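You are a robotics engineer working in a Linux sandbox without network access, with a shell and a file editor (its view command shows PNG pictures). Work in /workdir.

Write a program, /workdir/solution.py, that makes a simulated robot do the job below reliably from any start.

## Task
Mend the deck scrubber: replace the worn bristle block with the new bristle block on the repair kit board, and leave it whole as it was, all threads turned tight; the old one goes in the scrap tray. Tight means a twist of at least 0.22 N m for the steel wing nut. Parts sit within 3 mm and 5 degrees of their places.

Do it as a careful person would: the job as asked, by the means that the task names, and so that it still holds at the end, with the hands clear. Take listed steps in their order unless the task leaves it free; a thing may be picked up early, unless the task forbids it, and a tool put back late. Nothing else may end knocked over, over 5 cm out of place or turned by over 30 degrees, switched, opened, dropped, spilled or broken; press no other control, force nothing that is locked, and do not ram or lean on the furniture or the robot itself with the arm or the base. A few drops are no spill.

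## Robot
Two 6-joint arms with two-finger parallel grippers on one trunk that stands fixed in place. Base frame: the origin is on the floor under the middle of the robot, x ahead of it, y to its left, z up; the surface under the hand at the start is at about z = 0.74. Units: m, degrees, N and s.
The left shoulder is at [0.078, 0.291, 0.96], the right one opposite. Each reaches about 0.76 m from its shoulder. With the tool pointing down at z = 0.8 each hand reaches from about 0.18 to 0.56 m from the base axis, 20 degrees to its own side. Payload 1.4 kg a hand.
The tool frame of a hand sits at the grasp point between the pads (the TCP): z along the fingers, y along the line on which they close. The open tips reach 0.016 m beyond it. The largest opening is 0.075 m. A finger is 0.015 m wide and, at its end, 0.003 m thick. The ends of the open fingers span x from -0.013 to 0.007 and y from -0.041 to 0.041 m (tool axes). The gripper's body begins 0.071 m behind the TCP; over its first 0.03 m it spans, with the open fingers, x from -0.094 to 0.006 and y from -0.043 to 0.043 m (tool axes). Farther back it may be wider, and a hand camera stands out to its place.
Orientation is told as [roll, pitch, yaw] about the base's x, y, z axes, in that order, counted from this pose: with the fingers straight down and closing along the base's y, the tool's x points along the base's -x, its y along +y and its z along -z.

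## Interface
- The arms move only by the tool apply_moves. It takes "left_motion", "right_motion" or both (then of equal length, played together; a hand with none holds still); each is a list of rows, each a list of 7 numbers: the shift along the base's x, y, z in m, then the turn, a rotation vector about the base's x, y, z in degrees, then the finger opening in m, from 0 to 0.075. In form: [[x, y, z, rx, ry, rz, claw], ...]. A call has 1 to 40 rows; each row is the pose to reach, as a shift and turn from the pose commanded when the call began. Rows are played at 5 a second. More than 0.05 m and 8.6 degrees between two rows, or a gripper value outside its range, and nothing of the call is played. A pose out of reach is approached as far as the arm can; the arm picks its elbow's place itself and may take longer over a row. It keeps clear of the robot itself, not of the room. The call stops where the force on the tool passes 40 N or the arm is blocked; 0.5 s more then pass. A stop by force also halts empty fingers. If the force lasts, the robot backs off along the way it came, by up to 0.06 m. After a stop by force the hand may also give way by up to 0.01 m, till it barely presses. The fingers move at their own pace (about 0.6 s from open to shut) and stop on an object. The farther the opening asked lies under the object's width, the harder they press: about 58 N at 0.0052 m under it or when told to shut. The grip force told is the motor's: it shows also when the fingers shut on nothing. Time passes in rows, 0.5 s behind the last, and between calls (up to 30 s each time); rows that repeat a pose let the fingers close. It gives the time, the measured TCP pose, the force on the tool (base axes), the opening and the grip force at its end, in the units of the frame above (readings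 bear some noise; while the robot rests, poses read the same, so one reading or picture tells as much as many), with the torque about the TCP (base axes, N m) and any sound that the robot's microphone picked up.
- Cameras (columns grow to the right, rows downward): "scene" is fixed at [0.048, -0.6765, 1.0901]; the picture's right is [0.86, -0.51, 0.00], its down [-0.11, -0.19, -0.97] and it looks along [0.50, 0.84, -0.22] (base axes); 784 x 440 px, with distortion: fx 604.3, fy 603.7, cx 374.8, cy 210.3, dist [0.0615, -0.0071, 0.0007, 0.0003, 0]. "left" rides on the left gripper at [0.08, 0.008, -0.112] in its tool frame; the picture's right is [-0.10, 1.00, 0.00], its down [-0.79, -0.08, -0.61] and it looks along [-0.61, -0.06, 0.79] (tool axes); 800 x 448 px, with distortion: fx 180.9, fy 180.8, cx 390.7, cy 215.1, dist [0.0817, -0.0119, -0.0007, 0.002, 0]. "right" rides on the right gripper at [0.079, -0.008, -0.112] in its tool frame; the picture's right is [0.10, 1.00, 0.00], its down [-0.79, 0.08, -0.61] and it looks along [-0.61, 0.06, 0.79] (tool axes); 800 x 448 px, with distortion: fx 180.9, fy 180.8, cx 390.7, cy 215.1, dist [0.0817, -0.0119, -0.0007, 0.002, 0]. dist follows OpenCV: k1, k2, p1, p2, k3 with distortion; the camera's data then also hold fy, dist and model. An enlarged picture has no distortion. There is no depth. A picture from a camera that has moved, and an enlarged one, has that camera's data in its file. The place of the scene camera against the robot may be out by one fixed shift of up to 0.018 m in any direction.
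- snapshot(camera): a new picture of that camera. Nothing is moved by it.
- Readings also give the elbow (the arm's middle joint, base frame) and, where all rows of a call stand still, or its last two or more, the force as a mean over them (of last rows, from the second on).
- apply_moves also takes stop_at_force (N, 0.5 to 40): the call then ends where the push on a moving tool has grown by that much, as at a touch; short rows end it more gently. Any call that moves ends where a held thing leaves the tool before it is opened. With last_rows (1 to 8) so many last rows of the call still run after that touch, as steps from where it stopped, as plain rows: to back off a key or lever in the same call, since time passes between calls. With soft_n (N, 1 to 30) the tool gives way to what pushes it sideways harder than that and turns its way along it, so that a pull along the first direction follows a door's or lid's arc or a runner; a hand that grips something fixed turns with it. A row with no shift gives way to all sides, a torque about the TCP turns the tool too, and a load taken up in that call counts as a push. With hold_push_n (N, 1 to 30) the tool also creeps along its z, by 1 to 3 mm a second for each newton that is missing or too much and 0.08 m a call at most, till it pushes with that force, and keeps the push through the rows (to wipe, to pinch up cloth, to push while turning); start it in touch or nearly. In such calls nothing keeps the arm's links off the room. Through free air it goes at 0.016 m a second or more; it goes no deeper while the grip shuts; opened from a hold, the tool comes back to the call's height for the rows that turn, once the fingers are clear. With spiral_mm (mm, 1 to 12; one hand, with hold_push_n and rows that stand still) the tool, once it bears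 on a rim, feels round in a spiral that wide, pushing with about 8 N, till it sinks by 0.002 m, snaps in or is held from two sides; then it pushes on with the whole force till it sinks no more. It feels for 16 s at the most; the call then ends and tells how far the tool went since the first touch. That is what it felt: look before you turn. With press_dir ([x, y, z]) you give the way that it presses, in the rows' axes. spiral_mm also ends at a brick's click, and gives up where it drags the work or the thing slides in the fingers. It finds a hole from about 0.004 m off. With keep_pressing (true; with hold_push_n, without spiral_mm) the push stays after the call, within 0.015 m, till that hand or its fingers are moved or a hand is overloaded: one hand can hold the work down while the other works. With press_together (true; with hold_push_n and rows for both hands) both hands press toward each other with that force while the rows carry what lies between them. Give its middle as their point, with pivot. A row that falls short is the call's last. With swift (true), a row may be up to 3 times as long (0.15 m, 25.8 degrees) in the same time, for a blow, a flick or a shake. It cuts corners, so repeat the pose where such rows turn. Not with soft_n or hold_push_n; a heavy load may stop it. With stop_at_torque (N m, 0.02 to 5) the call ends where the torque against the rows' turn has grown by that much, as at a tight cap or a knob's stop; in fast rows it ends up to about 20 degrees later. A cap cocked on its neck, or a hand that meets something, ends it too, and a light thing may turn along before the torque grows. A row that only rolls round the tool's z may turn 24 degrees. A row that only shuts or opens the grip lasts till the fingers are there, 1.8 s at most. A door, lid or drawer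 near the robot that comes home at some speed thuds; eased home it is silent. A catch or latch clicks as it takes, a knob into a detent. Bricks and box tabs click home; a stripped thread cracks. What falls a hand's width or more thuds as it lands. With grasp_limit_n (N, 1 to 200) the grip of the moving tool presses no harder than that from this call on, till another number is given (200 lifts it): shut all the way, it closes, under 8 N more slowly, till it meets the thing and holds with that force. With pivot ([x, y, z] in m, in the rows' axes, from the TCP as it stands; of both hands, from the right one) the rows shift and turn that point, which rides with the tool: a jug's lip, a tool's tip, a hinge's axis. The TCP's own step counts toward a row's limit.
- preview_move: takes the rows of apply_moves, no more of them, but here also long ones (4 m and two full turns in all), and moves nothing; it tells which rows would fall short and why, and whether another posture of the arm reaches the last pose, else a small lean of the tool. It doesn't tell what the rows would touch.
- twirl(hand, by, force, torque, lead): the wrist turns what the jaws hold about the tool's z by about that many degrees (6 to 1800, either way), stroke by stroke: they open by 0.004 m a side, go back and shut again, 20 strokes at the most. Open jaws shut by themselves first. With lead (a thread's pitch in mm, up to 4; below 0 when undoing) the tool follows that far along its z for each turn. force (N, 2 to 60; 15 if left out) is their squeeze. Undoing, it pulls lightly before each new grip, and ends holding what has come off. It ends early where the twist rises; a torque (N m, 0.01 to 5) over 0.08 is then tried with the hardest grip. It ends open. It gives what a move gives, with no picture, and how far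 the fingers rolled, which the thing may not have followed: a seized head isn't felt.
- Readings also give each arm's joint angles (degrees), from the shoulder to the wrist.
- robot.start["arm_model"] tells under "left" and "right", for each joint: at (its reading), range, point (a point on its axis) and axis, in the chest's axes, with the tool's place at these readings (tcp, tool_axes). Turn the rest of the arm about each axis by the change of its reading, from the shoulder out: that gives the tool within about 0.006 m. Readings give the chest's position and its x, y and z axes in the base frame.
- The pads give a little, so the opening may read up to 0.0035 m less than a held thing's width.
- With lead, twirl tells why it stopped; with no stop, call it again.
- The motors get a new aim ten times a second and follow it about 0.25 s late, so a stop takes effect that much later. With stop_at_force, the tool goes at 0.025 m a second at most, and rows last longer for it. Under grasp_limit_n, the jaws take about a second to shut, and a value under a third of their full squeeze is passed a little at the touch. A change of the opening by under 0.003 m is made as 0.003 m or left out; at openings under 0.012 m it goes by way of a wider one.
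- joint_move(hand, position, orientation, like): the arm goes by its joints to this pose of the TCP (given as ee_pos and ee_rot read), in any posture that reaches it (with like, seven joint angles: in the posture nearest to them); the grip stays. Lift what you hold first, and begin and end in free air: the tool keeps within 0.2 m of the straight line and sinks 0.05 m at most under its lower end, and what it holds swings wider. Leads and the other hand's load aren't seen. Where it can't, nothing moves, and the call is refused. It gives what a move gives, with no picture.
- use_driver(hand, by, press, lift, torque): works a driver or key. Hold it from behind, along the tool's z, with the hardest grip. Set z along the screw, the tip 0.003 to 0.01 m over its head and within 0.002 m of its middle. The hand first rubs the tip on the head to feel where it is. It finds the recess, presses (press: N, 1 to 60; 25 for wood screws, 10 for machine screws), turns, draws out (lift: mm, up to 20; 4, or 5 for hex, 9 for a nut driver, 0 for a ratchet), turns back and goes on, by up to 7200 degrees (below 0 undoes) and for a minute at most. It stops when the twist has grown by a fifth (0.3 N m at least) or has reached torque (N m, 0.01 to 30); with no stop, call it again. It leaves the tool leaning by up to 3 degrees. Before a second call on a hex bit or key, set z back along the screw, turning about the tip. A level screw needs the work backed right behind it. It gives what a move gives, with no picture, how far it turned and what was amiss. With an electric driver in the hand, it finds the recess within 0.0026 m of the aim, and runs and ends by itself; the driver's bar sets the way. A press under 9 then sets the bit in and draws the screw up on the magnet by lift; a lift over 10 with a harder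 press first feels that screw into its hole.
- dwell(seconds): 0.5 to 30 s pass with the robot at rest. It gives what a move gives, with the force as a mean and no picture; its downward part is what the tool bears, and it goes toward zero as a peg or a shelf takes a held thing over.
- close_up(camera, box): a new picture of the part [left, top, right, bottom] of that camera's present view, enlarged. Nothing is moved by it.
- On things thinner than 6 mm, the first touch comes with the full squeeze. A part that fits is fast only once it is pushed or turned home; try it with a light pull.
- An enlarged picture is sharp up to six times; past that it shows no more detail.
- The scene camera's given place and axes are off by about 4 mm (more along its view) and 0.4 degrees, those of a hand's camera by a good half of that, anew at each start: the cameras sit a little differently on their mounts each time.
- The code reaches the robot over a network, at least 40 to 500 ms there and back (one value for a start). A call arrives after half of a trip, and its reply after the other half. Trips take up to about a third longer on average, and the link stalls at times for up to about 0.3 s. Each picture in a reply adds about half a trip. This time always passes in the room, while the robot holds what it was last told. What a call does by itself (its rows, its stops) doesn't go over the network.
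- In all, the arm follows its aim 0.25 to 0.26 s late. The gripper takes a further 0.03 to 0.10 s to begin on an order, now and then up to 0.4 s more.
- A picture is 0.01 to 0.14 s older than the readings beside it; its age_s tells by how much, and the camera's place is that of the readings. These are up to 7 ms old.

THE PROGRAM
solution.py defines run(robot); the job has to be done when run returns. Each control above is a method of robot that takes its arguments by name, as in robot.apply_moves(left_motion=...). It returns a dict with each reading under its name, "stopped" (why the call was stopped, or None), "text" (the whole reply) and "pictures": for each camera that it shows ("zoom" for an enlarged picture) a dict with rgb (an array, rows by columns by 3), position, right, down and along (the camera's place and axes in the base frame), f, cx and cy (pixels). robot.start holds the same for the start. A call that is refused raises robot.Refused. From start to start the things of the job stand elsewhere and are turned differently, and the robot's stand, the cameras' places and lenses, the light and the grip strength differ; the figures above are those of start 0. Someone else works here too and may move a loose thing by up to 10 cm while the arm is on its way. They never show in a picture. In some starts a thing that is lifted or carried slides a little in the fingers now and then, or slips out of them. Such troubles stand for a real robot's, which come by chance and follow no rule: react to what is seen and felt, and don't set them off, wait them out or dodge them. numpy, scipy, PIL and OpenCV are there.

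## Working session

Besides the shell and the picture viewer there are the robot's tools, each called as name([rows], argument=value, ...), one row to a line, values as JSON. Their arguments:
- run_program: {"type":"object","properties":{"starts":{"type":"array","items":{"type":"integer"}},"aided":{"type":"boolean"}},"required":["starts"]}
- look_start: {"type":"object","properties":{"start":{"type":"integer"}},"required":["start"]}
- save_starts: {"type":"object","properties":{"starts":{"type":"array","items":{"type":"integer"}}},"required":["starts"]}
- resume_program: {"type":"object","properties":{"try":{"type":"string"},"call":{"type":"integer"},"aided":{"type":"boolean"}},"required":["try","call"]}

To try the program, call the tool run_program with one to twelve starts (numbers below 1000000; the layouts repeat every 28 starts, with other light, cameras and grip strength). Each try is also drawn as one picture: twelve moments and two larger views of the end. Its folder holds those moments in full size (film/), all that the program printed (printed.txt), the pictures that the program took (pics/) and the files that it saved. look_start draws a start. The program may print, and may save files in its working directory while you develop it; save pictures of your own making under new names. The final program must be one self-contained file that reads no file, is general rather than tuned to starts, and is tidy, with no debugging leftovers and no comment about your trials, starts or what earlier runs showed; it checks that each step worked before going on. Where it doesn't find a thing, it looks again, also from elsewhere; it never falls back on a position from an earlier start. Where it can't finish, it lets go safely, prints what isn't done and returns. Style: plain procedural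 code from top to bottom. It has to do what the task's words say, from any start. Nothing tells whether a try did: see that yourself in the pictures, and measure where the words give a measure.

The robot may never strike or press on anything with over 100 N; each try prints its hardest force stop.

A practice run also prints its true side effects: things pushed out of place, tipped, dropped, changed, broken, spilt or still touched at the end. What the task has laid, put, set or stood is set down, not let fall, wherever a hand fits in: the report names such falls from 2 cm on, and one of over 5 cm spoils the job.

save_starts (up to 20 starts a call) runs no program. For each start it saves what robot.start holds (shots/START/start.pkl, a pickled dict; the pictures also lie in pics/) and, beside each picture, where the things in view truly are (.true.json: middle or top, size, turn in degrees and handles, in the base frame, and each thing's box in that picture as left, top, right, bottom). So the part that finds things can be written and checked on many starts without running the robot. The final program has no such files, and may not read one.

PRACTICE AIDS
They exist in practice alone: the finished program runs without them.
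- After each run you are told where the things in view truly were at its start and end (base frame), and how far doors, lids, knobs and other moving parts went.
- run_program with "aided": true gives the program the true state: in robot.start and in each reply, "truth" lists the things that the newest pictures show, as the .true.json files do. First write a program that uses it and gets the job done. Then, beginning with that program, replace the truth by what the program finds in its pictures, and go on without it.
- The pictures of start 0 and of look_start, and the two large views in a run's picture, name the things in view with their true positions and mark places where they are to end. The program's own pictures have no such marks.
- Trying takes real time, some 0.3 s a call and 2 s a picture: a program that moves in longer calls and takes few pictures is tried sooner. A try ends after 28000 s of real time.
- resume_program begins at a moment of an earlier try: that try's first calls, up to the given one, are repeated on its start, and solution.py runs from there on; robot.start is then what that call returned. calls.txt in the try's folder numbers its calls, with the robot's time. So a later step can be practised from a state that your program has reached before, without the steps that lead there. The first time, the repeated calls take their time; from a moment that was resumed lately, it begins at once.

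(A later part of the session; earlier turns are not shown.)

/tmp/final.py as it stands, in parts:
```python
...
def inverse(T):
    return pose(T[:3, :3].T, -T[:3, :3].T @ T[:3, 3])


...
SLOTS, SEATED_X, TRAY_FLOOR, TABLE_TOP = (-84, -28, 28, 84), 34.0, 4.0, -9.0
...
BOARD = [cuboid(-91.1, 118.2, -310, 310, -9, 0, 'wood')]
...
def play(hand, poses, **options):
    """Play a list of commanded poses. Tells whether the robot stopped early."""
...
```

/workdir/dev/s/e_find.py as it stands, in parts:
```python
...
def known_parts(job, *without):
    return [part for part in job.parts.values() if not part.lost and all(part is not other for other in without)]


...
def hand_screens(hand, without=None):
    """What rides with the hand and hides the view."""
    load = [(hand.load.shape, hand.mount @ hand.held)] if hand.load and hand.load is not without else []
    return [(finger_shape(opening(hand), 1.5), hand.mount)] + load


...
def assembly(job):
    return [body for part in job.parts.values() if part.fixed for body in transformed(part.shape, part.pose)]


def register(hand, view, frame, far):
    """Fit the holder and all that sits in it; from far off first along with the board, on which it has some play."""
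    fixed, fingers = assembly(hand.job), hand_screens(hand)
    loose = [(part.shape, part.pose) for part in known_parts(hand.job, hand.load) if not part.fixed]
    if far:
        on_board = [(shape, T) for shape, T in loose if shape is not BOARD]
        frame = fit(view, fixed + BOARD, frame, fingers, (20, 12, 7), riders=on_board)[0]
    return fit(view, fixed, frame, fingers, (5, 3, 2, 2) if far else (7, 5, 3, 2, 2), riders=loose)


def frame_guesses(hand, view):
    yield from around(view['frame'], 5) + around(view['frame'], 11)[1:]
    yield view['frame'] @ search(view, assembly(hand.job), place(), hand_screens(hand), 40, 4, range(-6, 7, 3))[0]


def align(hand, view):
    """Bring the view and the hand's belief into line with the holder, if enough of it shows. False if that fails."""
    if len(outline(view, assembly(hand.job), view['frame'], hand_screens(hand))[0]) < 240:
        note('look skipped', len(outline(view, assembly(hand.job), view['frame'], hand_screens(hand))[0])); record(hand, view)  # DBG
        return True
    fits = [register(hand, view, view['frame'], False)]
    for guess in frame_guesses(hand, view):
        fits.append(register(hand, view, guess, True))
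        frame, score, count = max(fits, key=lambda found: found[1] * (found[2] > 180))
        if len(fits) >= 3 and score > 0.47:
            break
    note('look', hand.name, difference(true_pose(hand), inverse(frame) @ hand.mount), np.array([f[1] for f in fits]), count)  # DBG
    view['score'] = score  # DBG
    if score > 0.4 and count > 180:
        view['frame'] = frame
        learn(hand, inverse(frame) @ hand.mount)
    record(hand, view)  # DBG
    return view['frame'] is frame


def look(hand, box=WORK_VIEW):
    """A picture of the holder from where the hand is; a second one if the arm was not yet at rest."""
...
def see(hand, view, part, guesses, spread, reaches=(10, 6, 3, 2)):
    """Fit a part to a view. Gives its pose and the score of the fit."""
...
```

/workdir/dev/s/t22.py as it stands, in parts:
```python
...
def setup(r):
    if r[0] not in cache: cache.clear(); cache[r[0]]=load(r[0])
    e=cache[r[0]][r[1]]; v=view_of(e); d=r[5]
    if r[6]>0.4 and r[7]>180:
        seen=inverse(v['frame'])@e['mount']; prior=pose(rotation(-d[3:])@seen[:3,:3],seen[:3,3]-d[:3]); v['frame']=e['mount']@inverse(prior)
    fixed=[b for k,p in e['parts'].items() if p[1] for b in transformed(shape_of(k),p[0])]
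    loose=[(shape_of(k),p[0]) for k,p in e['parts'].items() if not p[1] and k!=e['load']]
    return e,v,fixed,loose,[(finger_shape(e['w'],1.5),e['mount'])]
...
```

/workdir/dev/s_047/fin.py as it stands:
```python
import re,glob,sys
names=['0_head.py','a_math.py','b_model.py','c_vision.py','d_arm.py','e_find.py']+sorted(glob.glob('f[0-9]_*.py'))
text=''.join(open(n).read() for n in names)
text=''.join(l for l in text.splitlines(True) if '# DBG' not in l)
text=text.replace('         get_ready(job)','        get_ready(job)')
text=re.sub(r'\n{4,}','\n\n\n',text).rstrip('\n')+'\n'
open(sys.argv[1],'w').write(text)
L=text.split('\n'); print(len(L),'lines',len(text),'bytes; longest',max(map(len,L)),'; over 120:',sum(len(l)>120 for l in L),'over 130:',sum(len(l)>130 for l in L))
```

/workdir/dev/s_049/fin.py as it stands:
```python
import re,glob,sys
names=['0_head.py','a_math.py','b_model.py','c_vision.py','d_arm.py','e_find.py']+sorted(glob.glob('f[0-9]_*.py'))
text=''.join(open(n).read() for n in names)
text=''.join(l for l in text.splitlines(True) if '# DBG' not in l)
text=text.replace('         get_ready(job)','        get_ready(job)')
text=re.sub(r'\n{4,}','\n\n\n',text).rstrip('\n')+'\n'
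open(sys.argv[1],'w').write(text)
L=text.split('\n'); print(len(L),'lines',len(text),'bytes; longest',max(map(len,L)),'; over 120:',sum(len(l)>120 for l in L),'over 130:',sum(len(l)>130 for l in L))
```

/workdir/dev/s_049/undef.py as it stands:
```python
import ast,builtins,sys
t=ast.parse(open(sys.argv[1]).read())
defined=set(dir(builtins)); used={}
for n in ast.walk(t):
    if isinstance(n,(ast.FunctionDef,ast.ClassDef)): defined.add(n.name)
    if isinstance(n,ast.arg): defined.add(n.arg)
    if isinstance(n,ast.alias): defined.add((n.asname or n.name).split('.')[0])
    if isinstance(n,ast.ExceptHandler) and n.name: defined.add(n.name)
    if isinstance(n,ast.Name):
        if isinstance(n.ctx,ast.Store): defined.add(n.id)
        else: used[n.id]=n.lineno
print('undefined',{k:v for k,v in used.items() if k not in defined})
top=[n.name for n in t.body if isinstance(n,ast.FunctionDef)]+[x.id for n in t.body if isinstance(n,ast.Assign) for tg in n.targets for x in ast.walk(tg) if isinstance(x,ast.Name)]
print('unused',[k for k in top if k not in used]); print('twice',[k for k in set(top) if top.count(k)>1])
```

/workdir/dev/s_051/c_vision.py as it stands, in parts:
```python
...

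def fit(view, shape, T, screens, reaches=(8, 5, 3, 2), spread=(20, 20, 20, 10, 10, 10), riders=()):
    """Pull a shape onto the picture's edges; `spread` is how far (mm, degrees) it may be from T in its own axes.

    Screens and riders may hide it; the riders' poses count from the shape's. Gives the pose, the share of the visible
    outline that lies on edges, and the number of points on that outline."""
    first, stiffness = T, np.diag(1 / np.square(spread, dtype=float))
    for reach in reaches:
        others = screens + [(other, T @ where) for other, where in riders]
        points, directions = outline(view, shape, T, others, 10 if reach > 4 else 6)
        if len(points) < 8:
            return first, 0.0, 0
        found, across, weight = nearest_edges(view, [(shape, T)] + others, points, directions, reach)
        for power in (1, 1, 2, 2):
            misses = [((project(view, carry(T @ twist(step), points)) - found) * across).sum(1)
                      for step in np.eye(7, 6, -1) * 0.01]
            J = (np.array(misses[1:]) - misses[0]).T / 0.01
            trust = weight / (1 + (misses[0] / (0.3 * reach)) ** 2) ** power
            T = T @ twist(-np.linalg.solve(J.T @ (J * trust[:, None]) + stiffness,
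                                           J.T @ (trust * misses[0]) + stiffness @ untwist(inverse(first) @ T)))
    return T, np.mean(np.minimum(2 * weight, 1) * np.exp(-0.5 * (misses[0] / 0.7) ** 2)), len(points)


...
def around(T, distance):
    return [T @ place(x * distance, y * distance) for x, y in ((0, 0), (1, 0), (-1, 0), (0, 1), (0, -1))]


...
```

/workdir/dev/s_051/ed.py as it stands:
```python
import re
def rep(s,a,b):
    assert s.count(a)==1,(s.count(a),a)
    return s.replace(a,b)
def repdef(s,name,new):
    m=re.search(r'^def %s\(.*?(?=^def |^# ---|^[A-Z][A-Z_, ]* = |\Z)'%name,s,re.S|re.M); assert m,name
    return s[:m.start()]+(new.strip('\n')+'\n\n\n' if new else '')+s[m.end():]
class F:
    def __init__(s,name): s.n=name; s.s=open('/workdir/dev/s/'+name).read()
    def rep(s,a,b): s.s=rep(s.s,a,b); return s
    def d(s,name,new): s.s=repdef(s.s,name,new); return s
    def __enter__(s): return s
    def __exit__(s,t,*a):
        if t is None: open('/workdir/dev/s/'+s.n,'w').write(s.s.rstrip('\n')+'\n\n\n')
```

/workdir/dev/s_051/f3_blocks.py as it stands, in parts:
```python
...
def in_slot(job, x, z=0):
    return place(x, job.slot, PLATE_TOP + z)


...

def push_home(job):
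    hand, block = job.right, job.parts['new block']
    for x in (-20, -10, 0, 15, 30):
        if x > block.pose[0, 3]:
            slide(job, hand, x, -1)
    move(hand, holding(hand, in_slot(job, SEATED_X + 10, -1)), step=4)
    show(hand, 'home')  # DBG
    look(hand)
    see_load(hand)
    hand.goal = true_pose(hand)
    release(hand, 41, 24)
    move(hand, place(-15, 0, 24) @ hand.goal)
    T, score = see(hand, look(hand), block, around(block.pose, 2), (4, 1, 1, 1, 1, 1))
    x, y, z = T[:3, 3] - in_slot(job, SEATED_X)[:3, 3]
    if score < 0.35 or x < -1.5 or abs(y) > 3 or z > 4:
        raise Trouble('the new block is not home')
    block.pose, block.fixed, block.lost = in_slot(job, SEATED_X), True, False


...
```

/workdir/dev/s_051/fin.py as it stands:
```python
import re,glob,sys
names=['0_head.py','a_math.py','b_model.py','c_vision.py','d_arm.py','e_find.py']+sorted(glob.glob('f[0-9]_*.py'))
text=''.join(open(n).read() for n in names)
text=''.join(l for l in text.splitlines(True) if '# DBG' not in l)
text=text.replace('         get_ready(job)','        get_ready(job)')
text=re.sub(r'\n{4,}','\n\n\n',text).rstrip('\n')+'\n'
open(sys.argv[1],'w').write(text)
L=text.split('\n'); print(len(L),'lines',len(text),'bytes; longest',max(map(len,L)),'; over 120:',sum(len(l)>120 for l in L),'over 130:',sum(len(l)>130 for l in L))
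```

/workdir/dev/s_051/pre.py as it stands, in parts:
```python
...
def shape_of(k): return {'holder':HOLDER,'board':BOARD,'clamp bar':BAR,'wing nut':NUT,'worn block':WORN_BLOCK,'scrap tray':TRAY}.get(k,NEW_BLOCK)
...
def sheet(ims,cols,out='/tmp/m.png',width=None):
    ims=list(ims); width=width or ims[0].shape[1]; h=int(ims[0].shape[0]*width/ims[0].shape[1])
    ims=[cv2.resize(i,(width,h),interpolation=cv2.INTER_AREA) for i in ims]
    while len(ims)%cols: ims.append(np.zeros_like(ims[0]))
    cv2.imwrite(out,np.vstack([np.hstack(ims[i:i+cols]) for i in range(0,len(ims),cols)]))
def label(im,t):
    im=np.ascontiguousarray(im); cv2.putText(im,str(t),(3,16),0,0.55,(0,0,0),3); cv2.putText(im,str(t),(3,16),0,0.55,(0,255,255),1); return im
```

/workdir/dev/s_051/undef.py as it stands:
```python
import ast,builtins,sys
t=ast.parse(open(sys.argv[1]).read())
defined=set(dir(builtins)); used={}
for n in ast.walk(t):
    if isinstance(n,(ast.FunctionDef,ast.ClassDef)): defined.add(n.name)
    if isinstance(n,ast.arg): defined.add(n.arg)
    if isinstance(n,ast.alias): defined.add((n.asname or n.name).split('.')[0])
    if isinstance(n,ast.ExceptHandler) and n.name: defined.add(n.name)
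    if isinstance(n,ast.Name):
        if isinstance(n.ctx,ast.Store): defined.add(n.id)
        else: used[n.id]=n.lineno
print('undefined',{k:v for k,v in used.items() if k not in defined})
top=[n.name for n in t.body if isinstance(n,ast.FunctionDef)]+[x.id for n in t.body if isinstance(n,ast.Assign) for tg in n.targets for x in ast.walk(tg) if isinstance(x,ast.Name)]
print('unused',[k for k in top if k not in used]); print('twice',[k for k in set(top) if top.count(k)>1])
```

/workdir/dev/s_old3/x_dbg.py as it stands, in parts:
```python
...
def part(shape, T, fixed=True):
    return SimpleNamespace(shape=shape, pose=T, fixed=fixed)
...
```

```bash
cd /workdir/dev/s; python3 - <<'E'
exec(open('ed.py').read())
with F('e_find.py') as f:
    f.d('register','''def fit_holder(hand, view, frame, reaches, spread=FREE, board=()):
    """Fit the holder and all that sits in it, alone or along with the board, on which it has some play."""
    parts = known_parts(hand.job, hand.load)
    loose = [(part.shape, part.pose) for part in parts if not part.fixed and part.shape is not board]
    return fit(view, [*assembly(hand.job), *board], frame, hand_screens(hand), reaches, spread, loose)
''')
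    f.rep('''    fits = [register(hand, view, view['frame'], False)]
    for guess in frame_guesses(hand, view):
        fits.append(register(hand, view, guess, True))
''','''    shifted = fit_holder(hand, view, view['frame'], (10, 7, 5, 3), (2, 2, 1, 0.15, 0.15, 0.15))[0]
    fits = [fit_holder(hand, view, shifted, (3, 2, 2)), fit_holder(hand, view, view['frame'], (7, 5, 3, 2, 2))]
    for guess in frame_guesses(hand, view):
        rough = fit_holder(hand, view, guess, (20, 12, 7), board=BOARD)[0]
        fits.append(fit_holder(hand, view, rough, (5, 3, 2, 2)))
''')
    f.rep("len(fits) >= 3 and","len(fits) >= 4 and")
with F('c_vision.py') as f:
    f.rep("def fit(view, shape, T, screens, reaches=(8, 5, 3, 2), spread=(20, 20, 20, 10, 10, 10), riders=()):","def fit(view, shape, T, screens, reaches, spread, riders=()):")
with F('e_find.py') as f:
    f.rep("reaches, spread=FREE, board=()):","reaches, spread=(20, 20, 20, 10, 10, 10), board=()):")
with F('f3_blocks.py') as f:
    f.rep("    T, score = see(hand, look(hand), block, around(block.pose, 2), (4, 1, 1, 1, 1, 1))\n    x, y, z = T[:3, 3] - in_slot(job, SEATED_X)[:3, 3]\n",
          "    T, score = see(hand, look(hand), block, [home, *around(block.pose, 2)], (4, 1, 1, 1, 1, 1))\n    x, y, z = T[:3, 3] - home[:3, 3]\n")
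    f.rep("    block.pose, block.fixed, block.lost = in_slot(job, SEATED_X), True, False","    block.pose, block.fixed, block.lost = home, True, False")
    f.rep("def push_home(job):\n    hand, block = job.right, job.parts['new block']\n","def push_home(job):\n    hand, block, home = job.right, job.parts['new block'], in_slot(job, SEATED_X)\n")
E
grep -n "[^_]fit(" *_*.py | grep -v "^t" | cut -c1-170; grep -n "register" [a-f]*_*.py x_dbg.py; python3 fin.py /tmp/final.py && python3 undef.py /tmp/final.py
cat > t25.py <<'E'
import sys
src=open('/workdir/dev/s/t22.py').read().split("if __name__")[0]; exec(src)
note=print
def record(*a,**k): pass
def learn(hand,seen): pass
for r in rows:
    if (r[0],r[1]) in (('051_start8032',166),('051_start8033',176),('051_start8025',81),('051_start8035',17),('051_start8024',0)):
        e,v,fixed,loose,fing=setup(r)
        job=SimpleNamespace(parts={k:SimpleNamespace(shape=shape_of(k),pose=p[0],fixed=p[1],lost=False) for k,p in e['parts'].items()},reply={e['hand']+'_gripper_width':e['w']/1000})
        hand=SimpleNamespace(job=job,load=None,mount=e['mount'],name=e['hand']); t0=inverse(v['frame'])@e['mount']
        true_pose=lambda hand: t0
        t=time.time(); print(r[0],r[1],round(r[6],2),align(hand,v),round(time.time()-t,2))
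E
python3 t25.py
```

```text
c_vision.py:132:def fit(view, shape, T, screens, reaches, spread, riders=()):
c_vision.py:156:    fits = [fit(view, shape, guess, screens, reaches, spread) for guess in guesses]
e_find.py:60:    return fit(view, [*assembly(hand.job), *board], frame, hand_screens(hand), reaches, spread, loose)
1833 lines 77703 bytes; longest 120 ; over 120: 0 over 130: 0
undefined {}
unused []
twice []
4251 60 16
look left [ 20.75 -18.45  -4.04   3.45   4.63   1.49] [0.62 0.67 0.67 0.67] 550
051_start8024 0 0.68 True 0.62
look left [-0.74  0.46 -1.14 -0.16  0.15  0.39] [0.71 0.59 0.58 0.6 ] 254
051_start8025 81 0.46 True 0.5
look left [ 2.   -0.17 -0.1   0.27  0.17  0.37] [0.56 0.28 0.32 0.32] 649
051_start8032 166 0.34 True 0.59
look left [ 0.4  -2.64  2.06 -0.24  0.9   0.04] [0.62 0.42 0.41 0.41] 583
051_start8033 176 0.42 True 0.59
look left [ 1.58  1.22 -0.52  0.41  1.93 -0.1 ] [0.62 0.72 0.63 0.62] 290
051_start8035 17 0.72 True 0.6
```

```bash
cd /workdir/dev/s; cp -r /workdir/dev/s /workdir/dev/s_052; python3 fin.py /workdir/solution.py && python3 undef.py /workdir/solution.py; grep -n -i -E "DBG|open\(|pickle|note\(|truth|start [0-9]|imwrite" /workdir/solution.py
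```

```text
1833 lines 77703 bytes; longest 120 ; over 120: 0 over 130: 0
undefined {}
unused []
twice []
```

run_program(starts=[90001,90002,90003,90004,90005,90006,90007,90008,90009,90010,90011,90012])

```text
start 90001: the program ran to its end; ended at 1322 s after 714 calls; force stops 0; side effects: none; picture: runs/052_start90001/film.png
truly, at the start (base frame, m): bristle block middle [0.407, 0.101, 0.787], turned -45.0 degrees; bristle block middle [0.447, 0.062, 0.787], turned -45.0 degrees; bristle block middle [0.571, -0.132, 0.775], turned -157.0 degrees; bristle block middle [0.526, -0.017, 0.787], turned -45.0 degrees; clamp bar middle [0.443, 0.018, 0.772], turned -45.0 degrees; steel wing nut middle [0.443, 0.018, 0.788], turned -45.0 degrees; worn bristle block middle [0.486, 0.022, 0.778], turned -45.0 degrees; scrap top [0.297, 0.205, 0.753], turned -45.0 degrees; scrap tray middle [0.297, 0.205, 0.763], turned -45.0 degrees; scrubber holder middle [0.458, 0.033, 0.769], turned -45.0 degrees; repair kit board middle [0.453, 0.028, 0.747], turned -45.0 degrees
truly, at the end (base frame, m): bristle block middle [0.406, 0.102, 0.787], turned -46.0 degrees; bristle block middle [0.445, 0.063, 0.787], turned -46.0 degrees; bristle block middle [0.485, 0.022, 0.787], turned -45.0 degrees; bristle block middle [0.524, -0.018, 0.787], turned -46.0 degrees; clamp bar middle [0.441, 0.018, 0.772], turned -46.0 degrees; steel wing nut middle [0.441, 0.019, 0.788], turned 49.0 degrees; worn bristle block middle [0.296, 0.201, 0.77], turned -46.0 degrees; scrap top [0.297, 0.206, 0.753], turned -45.0 degrees; scrap tray middle [0.297, 0.206, 0.763], turned -45.0 degrees; scrubber holder middle [0.456, 0.034, 0.769], turned -46.0 degrees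; repair kit board middle [0.451, 0.028, 0.747], turned -45.0 degrees
The wing nut is tight: it withstands 0.54 N m.

start 90002: the program ran to its end; ended at 1059 s after 739 calls; force stops 0; side effects: none; picture: runs/052_start90002/film.png
truly, at the start (base frame, m): bristle block middle [0.51, 0.134, 0.787], turned -90.0 degrees; bristle block middle [0.51, 0.078, 0.787], turned -90.0 degrees; bristle block middle [0.567, -0.22, 0.775], turned 95.0 degrees; bristle block middle [0.51, -0.034, 0.787], turned -90.0 degrees; clamp bar middle [0.476, 0.05, 0.772], turned -90.0 degrees; steel wing nut middle [0.476, 0.05, 0.788], turned -90.0 degrees; worn bristle block middle [0.51, 0.022, 0.778], turned -90.0 degrees; scrap top [0.505, 0.285, 0.753], turned -90.0 degrees; blue work t-shirt middle [0.457, -0.553, 0.784], its own corners (two of the hem, then the upper outer ends) [[0.466, -0.647, 0.743], [0.439, -0.543, 0.742], [0.586, -0.634, 0.752], [0.398, -0.622, 0.741]], the middle of its top edge [0.49, -0.443, 0.745], 12% lying open; scrubber holder middle [0.497, 0.05, 0.769], turned -90.0 degrees; repair kit board middle [0.49, 0.05, 0.747], turned -90.0 degrees; scrap tray middle [0.505, 0.285, 0.763], turned -90.0 degrees
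truly, at the end (base frame, m): bristle block middle [0.511, 0.134, 0.787], turned -90.0 degrees; bristle block middle [0.51, 0.079, 0.787], turned -91.0 degrees; bristle block middle [0.51, 0.022, 0.787], turned -89.0 degrees; bristle block middle [0.51, -0.034, 0.787], turned -90.0 degrees; clamp bar middle [0.476, 0.049, 0.772], turned -90.0 degrees; steel wing nut middle [0.477, 0.05, 0.788], turned -9.0 degrees; worn bristle block middle [0.508, 0.279, 0.77], turned -90.0 degrees; scrap top [0.505, 0.285, 0.753], turned -90.0 degrees; scrap tray middle [0.505, 0.285, 0.763], turned -90.0 degrees; blue work t-shirt middle [0.457, -0.553, 0.784], its own corners (two of the hem, then the upper outer ends) [[0.466, -0.647, 0.743], [0.439, -0.543, 0.742], [0.586, -0.634, 0.752], [0.398, -0.622, 0.741]], the middle of its top edge [0.49, -0.443, 0.745], 12% lying open; scrubber holder middle [0.498, 0.05, 0.769], turned -90.0 degrees; repair kit board middle [0.49, 0.05, 0.747], turned -90.0 degrees
The wing nut is tight: it withstands 0.61 N m.

start 90003: the program ran to its end; ended at 1152 s after 741 calls; force stops 0; side effects: none; picture: runs/052_start90003/film.png
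truly, at the start (base frame, m): bristle block middle [0.407, 0.101, 0.787], turned -45.0 degrees; bristle block middle [0.447, 0.062, 0.787], turned -45.0 degrees; bristle block middle [0.643, -0.168, 0.775], turned -67.0 degrees; bristle block middle [0.526, -0.017, 0.787], turned -45.0 degrees; clamp bar middle [0.443, 0.018, 0.772], turned -45.0 degrees; steel wing nut middle [0.443, 0.018, 0.788], turned -45.0 degrees; worn bristle block middle [0.486, 0.022, 0.778], turned -45.0 degrees; scrap top [0.297, 0.205, 0.753], turned -45.0 degrees; scrap tray middle [0.297, 0.205, 0.763], turned -45.0 degrees; scrubber holder middle [0.458, 0.033, 0.769], turned -45.0 degrees; repair kit board middle [0.453, 0.028, 0.747], turned -45.0 degrees
truly, at the end (base frame, m): bristle block middle [0.407, 0.103, 0.787], turned -46.0 degrees; bristle block middle [0.446, 0.064, 0.787], turned -46.0 degrees; bristle block middle [0.486, 0.023, 0.787], turned -45.0 degrees; bristle block middle [0.525, -0.017, 0.787], turned -45.0 degrees; clamp bar middle [0.443, 0.019, 0.772], turned -46.0 degrees; steel wing nut middle [0.442, 0.019, 0.788], turned 57.0 degrees; worn bristle block middle [0.291, 0.2, 0.77], turned -45.0 degrees; scrap top [0.297, 0.206, 0.753], turned -45.0 degrees; scrap tray middle [0.297, 0.206, 0.763], turned -45.0 degrees; scrubber holder middle [0.457, 0.034, 0.769], turned -46.0 degrees; repair kit board middle [0.452, 0.029, 0.747], turned -45.0 degrees
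The wing nut is tight: it withstands 0.61 N m.

start 90004: the program ran to its end; ended at 1119 s after 747 calls; force stops 0; side effects: none; picture: runs/052_start90004/film.png
truly, at the start (base frame, m): bristle block middle [0.51, 0.134, 0.787], turned -90.0 degrees; bristle block middle [0.51, 0.078, 0.787], turned -90.0 degrees; bristle block middle [0.518, -0.201, 0.775], turned 115.0 degrees; bristle block middle [0.51, -0.034, 0.787], turned -90.0 degrees; clamp bar middle [0.476, 0.05, 0.772], turned -90.0 degrees; steel wing nut middle [0.476, 0.05, 0.788], turned -90.0 degrees; worn bristle block middle [0.51, 0.022, 0.778], turned -90.0 degrees; scrap top [0.505, 0.285, 0.753], turned -90.0 degrees; scrubber holder middle [0.497, 0.05, 0.769], turned -90.0 degrees; repair kit board middle [0.49, 0.05, 0.747], turned -90.0 degrees; scrap tray middle [0.505, 0.285, 0.763], turned -90.0 degrees
truly, at the end (base frame, m): bristle block middle [0.51, 0.134, 0.787], turned -90.0 degrees; bristle block middle [0.51, 0.079, 0.787], turned -91.0 degrees; bristle block middle [0.509, 0.021, 0.787], turned -90.0 degrees; bristle block middle [0.509, -0.034, 0.787], turned -90.0 degrees; clamp bar middle [0.476, 0.049, 0.772], turned -90.0 degrees; steel wing nut middle [0.476, 0.05, 0.788], turned 10.0 degrees; worn bristle block middle [0.504, 0.288, 0.77], turned -89.0 degrees; scrap top [0.505, 0.285, 0.753], turned -90.0 degrees; scrap tray middle [0.505, 0.285, 0.763], turned -90.0 degrees; blue work t-shirt middle [0.457, -0.553, 0.784], its own corners (two of the hem, then the upper outer ends) [[0.466, -0.647, 0.743], [0.439, -0.543, 0.742], [0.586, -0.634, 0.752], [0.398, -0.622, 0.741]], the middle of its top edge [0.49, -0.443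, 0.745], 12% lying open; scrubber holder middle [0.497, 0.05, 0.769], turned -90.0 degrees; repair kit board middle [0.49, 0.05, 0.747], turned -90.0 degrees
The wing nut is tight: it withstands 0.57 N m.

start 90005: the program ran to its end; ended at 1128 s after 765 calls; force stops 0; side effects: none; picture: runs/052_start90005/film.png
truly, at the start (base frame, m): bristle block middle [0.51, 0.134, 0.787], turned -90.0 degrees; bristle block middle [0.51, 0.078, 0.787], turned -90.0 degrees; bristle block middle [0.586, -0.182, 0.775], turned 124.0 degrees; bristle block middle [0.51, -0.034, 0.787], turned -90.0 degrees; clamp bar middle [0.476, 0.05, 0.772], turned -90.0 degrees; steel wing nut middle [0.476, 0.05, 0.788], turned -90.0 degrees; worn bristle block middle [0.51, 0.022, 0.778], turned -90.0 degrees; scrap top [0.505, 0.285, 0.753], turned -90.0 degrees; scrap tray middle [0.505, 0.285, 0.763], turned -90.0 degrees; scrubber holder middle [0.497, 0.05, 0.769], turned -90.0 degrees; repair kit board middle [0.49, 0.05, 0.747], turned -90.0 degrees
truly, at the end (base frame, m): bristle block middle [0.51, 0.134, 0.787], turned -90.0 degrees; bristle block middle [0.509, 0.079, 0.787], turned -91.0 degrees; bristle block middle [0.509, 0.021, 0.787], turned -90.0 degrees; bristle block middle [0.509, -0.034, 0.787], turned -90.0 degrees; clamp bar middle [0.475, 0.049, 0.772], turned -90.0 degrees; steel wing nut middle [0.476, 0.05, 0.788], turned -17.0 degrees; worn bristle block middle [0.504, 0.284, 0.77], turned -90.0 degrees; scrap top [0.505, 0.285, 0.753], turned -90.0 degrees; scrap tray middle [0.505, 0.285, 0.763], turned -90.0 degrees; blue work t-shirt middle [0.457, -0.553, 0.784], its own corners (two of the hem, then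 the upper outer ends) [[0.466, -0.647, 0.743], [0.439, -0.543, 0.742], [0.586, -0.634, 0.752], [0.398, -0.622, 0.741]], the middle of its top edge [0.49, -0.443, 0.745], 12% lying open; scrubber holder middle [0.497, 0.05, 0.769], turned -90.0 degrees; repair kit board middle [0.49, 0.05, 0.747], turned -90.0 degrees
The wing nut is tight: it withstands 0.61 N m.

start 90006: the program ran to its end; ended at 1116 s after 756 calls; force stops 0; side effects: none; picture: runs/052_start90006/film.png
truly, at the start (base frame, m): bristle block middle [0.51, 0.134, 0.787], turned -90.0 degrees; bristle block middle [0.51, 0.078, 0.787], turned -90.0 degrees; bristle block middle [0.559, -0.199, 0.775], turned 172.0 degrees; bristle block middle [0.51, -0.034, 0.787], turned -90.0 degrees; clamp bar middle [0.476, 0.05, 0.772], turned -90.0 degrees; steel wing nut middle [0.476, 0.05, 0.788], turned -90.0 degrees; worn bristle block middle [0.51, 0.022, 0.778], turned -90.0 degrees; scrap top [0.505, 0.285, 0.753], turned -90.0 degrees; blue work t-shirt middle [0.457, -0.553, 0.784], its own corners (two of the hem, then the upper outer ends) [[0.466, -0.647, 0.743], [0.439, -0.543, 0.742], [0.586, -0.634, 0.752], [0.398, -0.622, 0.741]], the middle of its top edge [0.49, -0.443, 0.745], 12% lying open; scrap tray middle [0.505, 0.285, 0.763], turned -90.0 degrees; scrubber holder middle [0.497, 0.05, 0.769], turned -90.0 degrees; repair kit board middle [0.49, 0.05, 0.747], turned -90.0 degrees
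truly, at the end (base frame, m): bristle block middle [0.51, 0.134, 0.787], turned -90.0 degrees; bristle block middle [0.509, 0.079, 0.787], turned -91.0 degrees; bristle block middle [0.509, 0.021, 0.787], turned -90.0 degrees; bristle block middle [0.509, -0.034, 0.787], turned -90.0 degrees; clamp bar middle [0.475, 0.049, 0.772], turned -90.0 degrees; steel wing nut middle [0.475, 0.05, 0.788], turned 9.0 degrees; worn bristle block middle [0.496, 0.282, 0.77], turned -87.0 degrees; scrap top [0.505, 0.285, 0.753], turned -90.0 degrees; scrap tray middle [0.505, 0.285, 0.763], turned -90.0 degrees; blue work t-shirt middle [0.457, -0.553, 0.784], its own corners (two of the hem, then the upper outer ends) [[0.466, -0.647, 0.743], [0.439, -0.543, 0.742], [0.586, -0.634, 0.752], [0.398, -0.622, 0.741]], the middle of its top edge [0.49, -0.443, 0.745], 12% lying open; scrubber holder middle [0.497, 0.05, 0.769], turned -90.0 degrees; repair kit board middle [0.489, 0.05, 0.747], turned -90.0 degrees
The wing nut is tight: it withstands 0.72 N m.

start 90007: the program ran to its end; ended at 1316 s after 789 calls; force stops 0; side effects: none; picture: runs/052_start90007/film.png
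truly, at the start (base frame, m): bristle block middle [0.51, 0.134, 0.787], turned -90.0 degrees; bristle block middle [0.51, 0.078, 0.787], turned -90.0 degrees; bristle block middle [0.589, -0.181, 0.775], turned 32.0 degrees; bristle block middle [0.51, -0.034, 0.787], turned -90.0 degrees; clamp bar middle [0.476, 0.05, 0.772], turned -90.0 degrees; steel wing nut middle [0.476, 0.05, 0.788], turned -90.0 degrees; worn bristle block middle [0.51, 0.022, 0.778], turned -90.0 degrees; scrap top [0.505, 0.285, 0.753], turned -90.0 degrees; scrap tray middle [0.505, 0.285, 0.763], turned -90.0 degrees; scrubber holder middle [0.497, 0.05, 0.769], turned -90.0 degrees; repair kit board middle [0.49, 0.05, 0.747], turned -90.0 degrees
truly, at the end (base frame, m): bristle block middle [0.51, 0.134, 0.787], turned -90.0 degrees; bristle block middle [0.509, 0.079, 0.787], turned -91.0 degrees; bristle block middle [0.509, 0.021, 0.787], turned -90.0 degrees; bristle block middle [0.509, -0.034, 0.787], turned -91.0 degrees; clamp bar middle [0.475, 0.049, 0.772], turned -90.0 degrees; steel wing nut middle [0.476, 0.05, 0.788], turned 12.0 degrees; worn bristle block middle [0.5, 0.283, 0.77], turned -90.0 degrees; scrap top [0.505, 0.285, 0.753], turned -90.0 degrees; scrap tray middle [0.505, 0.285, 0.763], turned -90.0 degrees; blue work t-shirt middle [0.457, -0.553, 0.784], its own corners (two of the hem, then the upper outer ends) [[0.466, -0.647, 0.743], [0.439, -0.543, 0.742], [0.586, -0.634, 0.752], [0.398, -0.622, 0.741]], the middle of its top edge [0.49, -0.443, 0.745], 12% lying open; scrubber holder middle [0.497, 0.05, 0.769], turned -91.0 degrees; repair kit board middle [0.49, 0.05, 0.747], turned -90.0 degrees
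Taking up the step again, because the wing nut has slid in the fingers.
The wing nut is tight: it withstands 0.65 N m.

start 90008: the program ran to its end; ended at 1462 s after 772 calls; force stops 0; side effects: none; picture: runs/052_start90008/film.png
truly, at the start (base frame, m): bristle block middle [0.51, 0.134, 0.787], turned -90.0 degrees; bristle block middle [0.51, 0.078, 0.787], turned -90.0 degrees; bristle block middle [0.566, -0.185, 0.775], turned 51.0 degrees; bristle block middle [0.51, -0.034, 0.787], turned -90.0 degrees; clamp bar middle [0.476, 0.05, 0.772], turned -90.0 degrees; steel wing nut middle [0.476, 0.05, 0.788], turned -90.0 degrees; worn bristle block middle [0.51, 0.022, 0.778], turned -90.0 degrees; scrap top [0.505, 0.285, 0.753], turned -90.0 degrees; scrap tray middle [0.505, 0.285, 0.763], turned -90.0 degrees; blue work t-shirt middle [0.457, -0.553, 0.784], its own corners (two of the hem, then the upper outer ends) [[0.466, -0.647, 0.743], [0.439, -0.543, 0.742], [0.586, -0.634, 0.752], [0.398, -0.622, 0.741]], the middle of its top edge [0.49, -0.443, 0.745], 12% lying open; scrubber holder middle [0.497, 0.05, 0.769], turned -90.0 degrees; repair kit board middle [0.49, 0.05, 0.747], turned -90.0 degrees
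truly, at the end (base frame, m): bristle block middle [0.511, 0.134, 0.787], turned -91.0 degrees; bristle block middle [0.51, 0.079, 0.787], turned -91.0 degrees; bristle block middle [0.51, 0.022, 0.787], turned -91.0 degrees; bristle block middle [0.509, -0.033, 0.787], turned -91.0 degrees; clamp bar middle [0.477, 0.05, 0.772], turned -91.0 degrees; steel wing nut middle [0.476, 0.051, 0.788], turned 7.0 degrees; worn bristle block middle [0.506, 0.284, 0.77], turned -87.0 degrees; scrap top [0.505, 0.285, 0.753], turned -90.0 degrees; scrap tray middle [0.505, 0.285, 0.763], turned -90.0 degrees; blue work t-shirt middle [0.457, -0.553, 0.784], its own corners (two of the hem, then the upper outer ends) [[0.466, -0.647, 0.743], [0.439, -0.543, 0.742], [0.586, -0.634, 0.752], [0.398, -0.622, 0.741]], the middle of its top edge [0.49, -0.443, 0.745], 12% lying open; scrubber holder middle [0.498, 0.051, 0.769], turned -90.0 degrees; repair kit board middle [0.49, 0.05, 0.747], turned -90.0 degrees
The wing nut is tight: it withstands 0.64 N m.

start 90009: the program ran to its end; ended at 1086 s after 722 calls; force stops 0; side effects: none; picture: runs/052_start90009/film.png
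truly, at the start (base frame, m): bristle block middle [0.407, 0.101, 0.787], turned -45.0 degrees; bristle block middle [0.447, 0.062, 0.787], turned -45.0 degrees; bristle block middle [0.589, -0.146, 0.775], turned -11.0 degrees; bristle block middle [0.526, -0.017, 0.787], turned -45.0 degrees; clamp bar middle [0.443, 0.018, 0.772], turned -45.0 degrees; steel wing nut middle [0.443, 0.018, 0.788], turned -45.0 degrees; worn bristle block middle [0.486, 0.022, 0.778], turned -45.0 degrees; scrap top [0.297, 0.205, 0.753], turned -45.0 degrees; scrap tray middle [0.297, 0.205, 0.763], turned -45.0 degrees; scrubber holder middle [0.458, 0.033, 0.769], turned -45.0 degrees; repair kit board middle [0.453, 0.028, 0.747], turned -45.0 degrees
truly, at the end (base frame, m): bristle block middle [0.407, 0.103, 0.787], turned -45.0 degrees; bristle block middle [0.446, 0.063, 0.787], turned -46.0 degrees; bristle block middle [0.486, 0.022, 0.787], turned -45.0 degrees; bristle block middle [0.525, -0.017, 0.787], turned -45.0 degrees; clamp bar middle [0.442, 0.018, 0.772], turned -45.0 degrees; steel wing nut middle [0.442, 0.019, 0.788], turned 54.0 degrees; worn bristle block middle [0.296, 0.203, 0.77], turned -45.0 degrees; scrap top [0.297, 0.205, 0.753], turned -45.0 degrees; scrap tray middle [0.297, 0.205, 0.763], turned -45.0 degrees; scrubber holder middle [0.457, 0.034, 0.769], turned -46.0 degrees; repair kit board middle [0.452, 0.028, 0.747], turned -45.0 degrees
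Taking up the step again, because the new block is not home.
The wing nut is tight: it withstands 0.67 N m.

start 90010: the program ran to its end; ended at 1102 s after 773 calls; force stops 0; side effects: none; picture: runs/052_start90010/film.png
truly, at the start (base frame, m): bristle block middle [0.51, 0.134, 0.787], turned -90.0 degrees; bristle block middle [0.51, 0.078, 0.787], turned -90.0 degrees; bristle block middle [0.495, -0.198, 0.775], turned 78.0 degrees; bristle block middle [0.51, -0.034, 0.787], turned -90.0 degrees; clamp bar middle [0.476, 0.05, 0.772], turned -90.0 degrees; steel wing nut middle [0.476, 0.05, 0.788], turned -90.0 degrees; worn bristle block middle [0.51, 0.022, 0.778], turned -90.0 degrees; scrap top [0.505, 0.285, 0.753], turned -90.0 degrees; scrap tray middle [0.505, 0.285, 0.763], turned -90.0 degrees; scrubber holder middle [0.497, 0.05, 0.769], turned -90.0 degrees; repair kit board middle [0.49, 0.05, 0.747], turned -90.0 degrees
truly, at the end (base frame, m): bristle block middle [0.511, 0.133, 0.787], turned -90.0 degrees; bristle block middle [0.51, 0.078, 0.787], turned -91.0 degrees; bristle block middle [0.51, 0.021, 0.787], turned -90.0 degrees; bristle block middle [0.509, -0.035, 0.787], turned -90.0 degrees; clamp bar middle [0.476, 0.049, 0.772], turned -90.0 degrees; steel wing nut middle [0.476, 0.05, 0.788], turned 9.0 degrees; worn bristle block middle [0.507, 0.281, 0.77], turned -90.0 degrees; scrap top [0.505, 0.285, 0.753], turned -90.0 degrees; scrap tray middle [0.505, 0.285, 0.763], turned -90.0 degrees; blue work t-shirt middle [0.457, -0.553, 0.784], its own corners (two of the hem, then the upper outer ends) [[0.466, -0.647, 0.743], [0.439, -0.543, 0.742], [0.586, -0.634, 0.752], [0.398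, -0.622, 0.741]], the middle of its top edge [0.49, -0.443, 0.745], 12% lying open; scrubber holder middle [0.498, 0.049, 0.769], turned -90.0 degrees; repair kit board middle [0.49, 0.05, 0.747], turned -90.0 degrees
The wing nut is tight: it withstands 0.69 N m.

start 90011: the program ran to its end; ended at 1218 s after 774 calls; force stops 0; side effects: none; picture: runs/052_start90011/film.png
truly, at the start (base frame, m): bristle block middle [0.51, 0.134, 0.787], turned -90.0 degrees; bristle block middle [0.51, 0.078, 0.787], turned -90.0 degrees; bristle block middle [0.587, -0.182, 0.775], turned 62.0 degrees; bristle block middle [0.51, -0.034, 0.787], turned -90.0 degrees; clamp bar middle [0.476, 0.05, 0.772], turned -90.0 degrees; steel wing nut middle [0.476, 0.05, 0.788], turned -90.0 degrees; worn bristle block middle [0.51, 0.022, 0.778], turned -90.0 degrees; scrap top [0.505, 0.285, 0.753], turned -90.0 degrees; scrap tray middle [0.505, 0.285, 0.763], turned -90.0 degrees; scrubber holder middle [0.497, 0.05, 0.769], turned -90.0 degrees; repair kit board middle [0.49, 0.05, 0.747], turned -90.0 degrees
truly, at the end (base frame, m): bristle block middle [0.51, 0.134, 0.787], turned -90.0 degrees; bristle block middle [0.51, 0.079, 0.787], turned -91.0 degrees; bristle block middle [0.509, 0.022, 0.787], turned -90.0 degrees; bristle block middle [0.509, -0.034, 0.787], turned -91.0 degrees; clamp bar middle [0.475, 0.05, 0.772], turned -90.0 degrees; steel wing nut middle [0.476, 0.051, 0.788], turned 11.0 degrees; worn bristle block middle [0.519, 0.295, 0.77], turned -96.0 degrees; scrap top [0.505, 0.285, 0.753], turned -90.0 degrees; scrap tray middle [0.505, 0.285, 0.763], turned -90.0 degrees; blue work t-shirt middle [0.457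, -0.553, 0.784], its own corners (two of the hem, then the upper outer ends) [[0.466, -0.647, 0.743], [0.439, -0.543, 0.742], [0.586, -0.634, 0.752], [0.398, -0.622, 0.741]], the middle of its top edge [0.49, -0.443, 0.745], 12% lying open; scrubber holder middle [0.497, 0.05, 0.769], turned -90.0 degrees; repair kit board middle [0.49, 0.05, 0.747], turned -90.0 degrees
Taking up the step again, because the worn block is not in the tray.
The wing nut is tight: it withstands 0.56 N m.

start 90012: the program ran to its end; ended at 1172 s after 678 calls; force stops 0; side effects: none; picture: runs/052_start90012/film.png
truly, at the start (base frame, m): bristle block middle [0.407, 0.101, 0.787], turned -45.0 degrees; bristle block middle [0.447, 0.062, 0.787], turned -45.0 degrees; bristle block middle [0.551, -0.124, 0.775], turned -136.0 degrees; bristle block middle [0.526, -0.017, 0.787], turned -45.0 degrees; clamp bar middle [0.443, 0.018, 0.772], turned -45.0 degrees; steel wing nut middle [0.443, 0.018, 0.788], turned -45.0 degrees; worn bristle block middle [0.486, 0.022, 0.778], turned -45.0 degrees; scrap top [0.297, 0.205, 0.753], turned -45.0 degrees; scrap tray middle [0.297, 0.205, 0.763], turned -45.0 degrees; scrubber holder middle [0.458, 0.033, 0.769], turned -45.0 degrees; repair kit board middle [0.453, 0.028, 0.747], turned -45.0 degrees
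truly, at the end (base frame, m): bristle block middle [0.408, 0.103, 0.787], turned -46.0 degrees; bristle block middle [0.447, 0.064, 0.787], turned -46.0 degrees; bristle block middle [0.487, 0.023, 0.787], turned -45.0 degrees; bristle block middle [0.526, -0.017, 0.787], turned -46.0 degrees; clamp bar middle [0.444, 0.02, 0.772], turned -46.0 degrees; steel wing nut middle [0.443, 0.02, 0.788], turned 60.0 degrees; worn bristle block middle [0.296, 0.2, 0.77], turned -48.0 degrees; scrap top [0.298, 0.206, 0.753], turned -45.0 degrees; scrap tray middle [0.298, 0.206, 0.763], turned -45.0 degrees; scrubber holder middle [0.458, 0.035, 0.769], turned -46.0 degrees; repair kit board middle [0.453, 0.029, 0.747], turned -45.0 degrees
Taking up the step again, because the new block is not where it was.
The wing nut is tight: it withstands 0.65 N m.
```

```bash
cd /workdir/runs/052_start90005; ls; ls pics | wc -l; ls pics | tail -5; tail -40 calls.txt | cut -c1-260
```

```text
calls.txt
film
film.png
pics
printed.txt
solution.py
332
784_zoom.png
792_zoom.json
792_zoom.png
794_zoom.json
794_zoom.png
726 1079.7 s close_up
727 1082.2 s apply_moves
728 1083.4 s apply_moves
729 1084.7 s apply_moves
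730 1092.1 s apply_moves
731 1093.3 s apply_moves
732 1094.7 s apply_moves
733 1096.3 s apply_moves
734 1096.3 s close_up
735 1098.6 s apply_moves
736 1098.7 s close_up
737 1101.2 s apply_moves
738 1102.3 s apply_moves
739 1103.7 s apply_moves
740 1104.7 s apply_moves
741 1105.5 s apply_moves
742 1106.3 s apply_moves
743 1107.1 s apply_moves
744 1107.8 s apply_moves
745 1108.6 s apply_moves
746 1109.4 s apply_moves
747 1110.2 s apply_moves
748 1110.9 s apply_moves
749 1111.7 s apply_moves
750 1112.5 s apply_moves
751 1113.3 s apply_moves
752 1114.0 s apply_moves
753 1114.8 s apply_moves
754 1115.6 s apply_moves
755 1116.4 s apply_moves
756 1117.4 s apply_moves
757 1118.2 s apply_moves
758 1119.0 s apply_moves
759 1119.8 s apply_moves
760 1120.5 s apply_moves
761 1121.5 s apply_moves
762 1122.9 s apply_moves
763 1124.1 s apply_moves
764 1125.0 s apply_moves
765 1128.0 s apply_moves
```

View /workdir/runs/052_start90011/film.png

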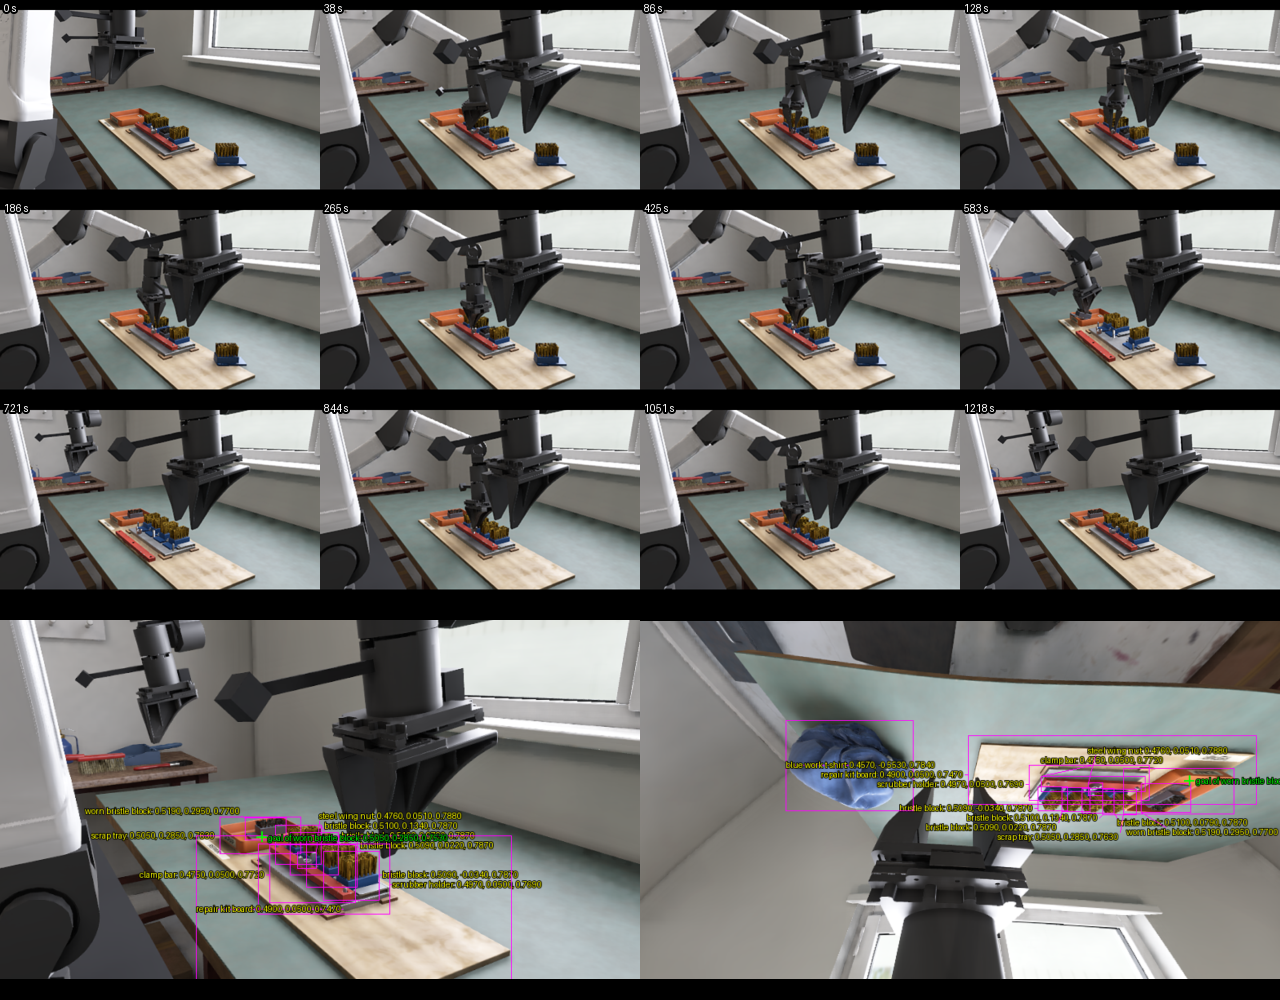

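```bash
cd /workdir/runs/052_start90011; awk '$2>535 && $2<640 && /close_up/ {printf "%s:%s ", $1,$2}' calls.txt; echo; ls pics | grep png | tr '\n' ' ' | cut -c1-2500; head -3 calls.txt
```

```text
305:539.5 306:540.4 309:543.9 310:544.7 312:546.2 313:547.0 315:548.5 318:551.1 321:553.7 324:556.3 325:556.7 327:558.2 330:561.0 337:570.4 340:572.8 342:574.3 344:576.0 346:577.4 351:583.4 353:586.5 354:587.7 356:589.4 357:590.1 360:592.7 369:602.8 372:605.5 375:610.3 377:614.6 379:616.0 384:622.5 386:624.9 387:625.1 389:626.5 390:626.7 392:628.2 395:630.8 398:633.5 401:636.0 404:638.6 
000_left.png 000_right.png 000_scene.png 006_zoom.png 008_zoom.png 013_zoom.png 016_zoom.png 020_zoom.png 022_zoom.png 039_zoom.png 042_zoom.png 058_zoom.png 074_zoom.png 080_zoom.png 083_zoom.png 096_zoom.png 098_zoom.png 108_zoom.png 126_zoom.png 140_zoom.png 154_zoom.png 164_zoom.png 173_zoom.png 183_zoom.png 192_zoom.png 201_zoom.png 211_zoom.png 221_zoom.png 230_zoom.png 240_zoom.png 242_zoom.png 247_zoom.png 248_zoom.png 250_zoom.png 251_zoom.png 254_zoom.png 255_zoom.png 258_zoom.png 261_zoom.png 271_zoom.png 275_zoom.png 278_zoom.png 283_zoom.png 301_zoom.png 303_zoom.png 307_zoom.png 309_zoom.png 310_zoom.png 312_zoom.png 313_zoom.png 316_zoom.png 317_zoom.png 319_zoom.png 322_zoom.png 332_zoom.png 335_zoom.png 339_zoom.png 341_zoom.png 349_zoom.png 350_zoom.png 353_zoom.png 354_zoom.png 356_zoom.png 357_zoom.png 359_zoom.png 362_zoom.png 366_zoom.png 369_zoom.png 370_zoom.png 372_zoom.png 375_zoom.png 382_zoom.png 385_zoom.png 387_zoom.png 389_zoom.png 391_zoom.png 397_zoom.png 399_zoom.png 400_zoom.png 402_zoom.png 403_zoom.png 406_zoom.png 415_zoom.png 418_zoom.png 421_zoom.png 424_zoom.png 426_zoom.png 431_zoom.png 433_zoom.png 434_zoom.png 436_zoom.png 437_zoom.png 439_zoom.png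 442_zoom.png 445_zoom.png 448_zoom.png 451_zoom.png 454_zoom.png 457_zoom.png 460_zoom.png 464_zoom.png 467_zoom.png 476_zoom.png 479_zoom.png 481_zoom.png 486_zoom.png 488_zoom.png 489_zoom.png 491_zoom.png 492_zoom.png 496_zoom.png 499_zoom.png 500_zoom.png 502_zoom.png 505_zoom.png 508_zoom.png 509_zoom.png 511_zoom.png 512_zoom.png 515_zoom.png 516_zoom.png 525_zoom.png 526_zoom.png 530_zoom.png 536_zoom.png 538_zoom.png 542_zoom.png 544_zoom.png 545_zoom.png 547_zoom.png 548_zoom.png 550_zoom.png 553_zoom.png 556_zoom.png 557_zoom.png 559_zoom.png 560_zoom.png 566_zoom.png 570_zoom.png 572_zoom.png 577_zoom.png 583_zoom.png 587_zoom.png 596_zoom.png 599_zoom.png 601_zoom.png 606_zoom.png 607_zoom.png 609_zoom.png 610_zoom.png 613_zoom.png 615_zoom.png 621_zoom.png 622_zoom.png 625_zoom.png 626_zoom.png 628_zoom.png 629_zoom.png 635_zoom.png 637_zoom.png 649_zoom.png 663_zoom.png 671_zoom.png 680_zoom.png 689_zoom.png 699_zoom.png 707_zoom.png 715_zoom.png 725_zoom.png 733_zoom.png 741_zoom.png 755_zoom.png 778_zoom.png 780_zoom.png 804_zoom.png 
1 1.5 s apply_moves
2 3.8 s apply_moves
3 5.0 s apply_moves
```

```bash
cd /workdir/dev/s; python3 - <<'E'
exec(open('pre.py').read())
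sheet([label(cv2.imread(f'/workdir/runs/052_start90011/pics/{n}_zoom.png'),n) for n in (341,369,370,372,375,382,385,387,389,391,397,399,400,402,403,406,415,418,421,424)],4,width=440)
E
```

```text
(no output)
```

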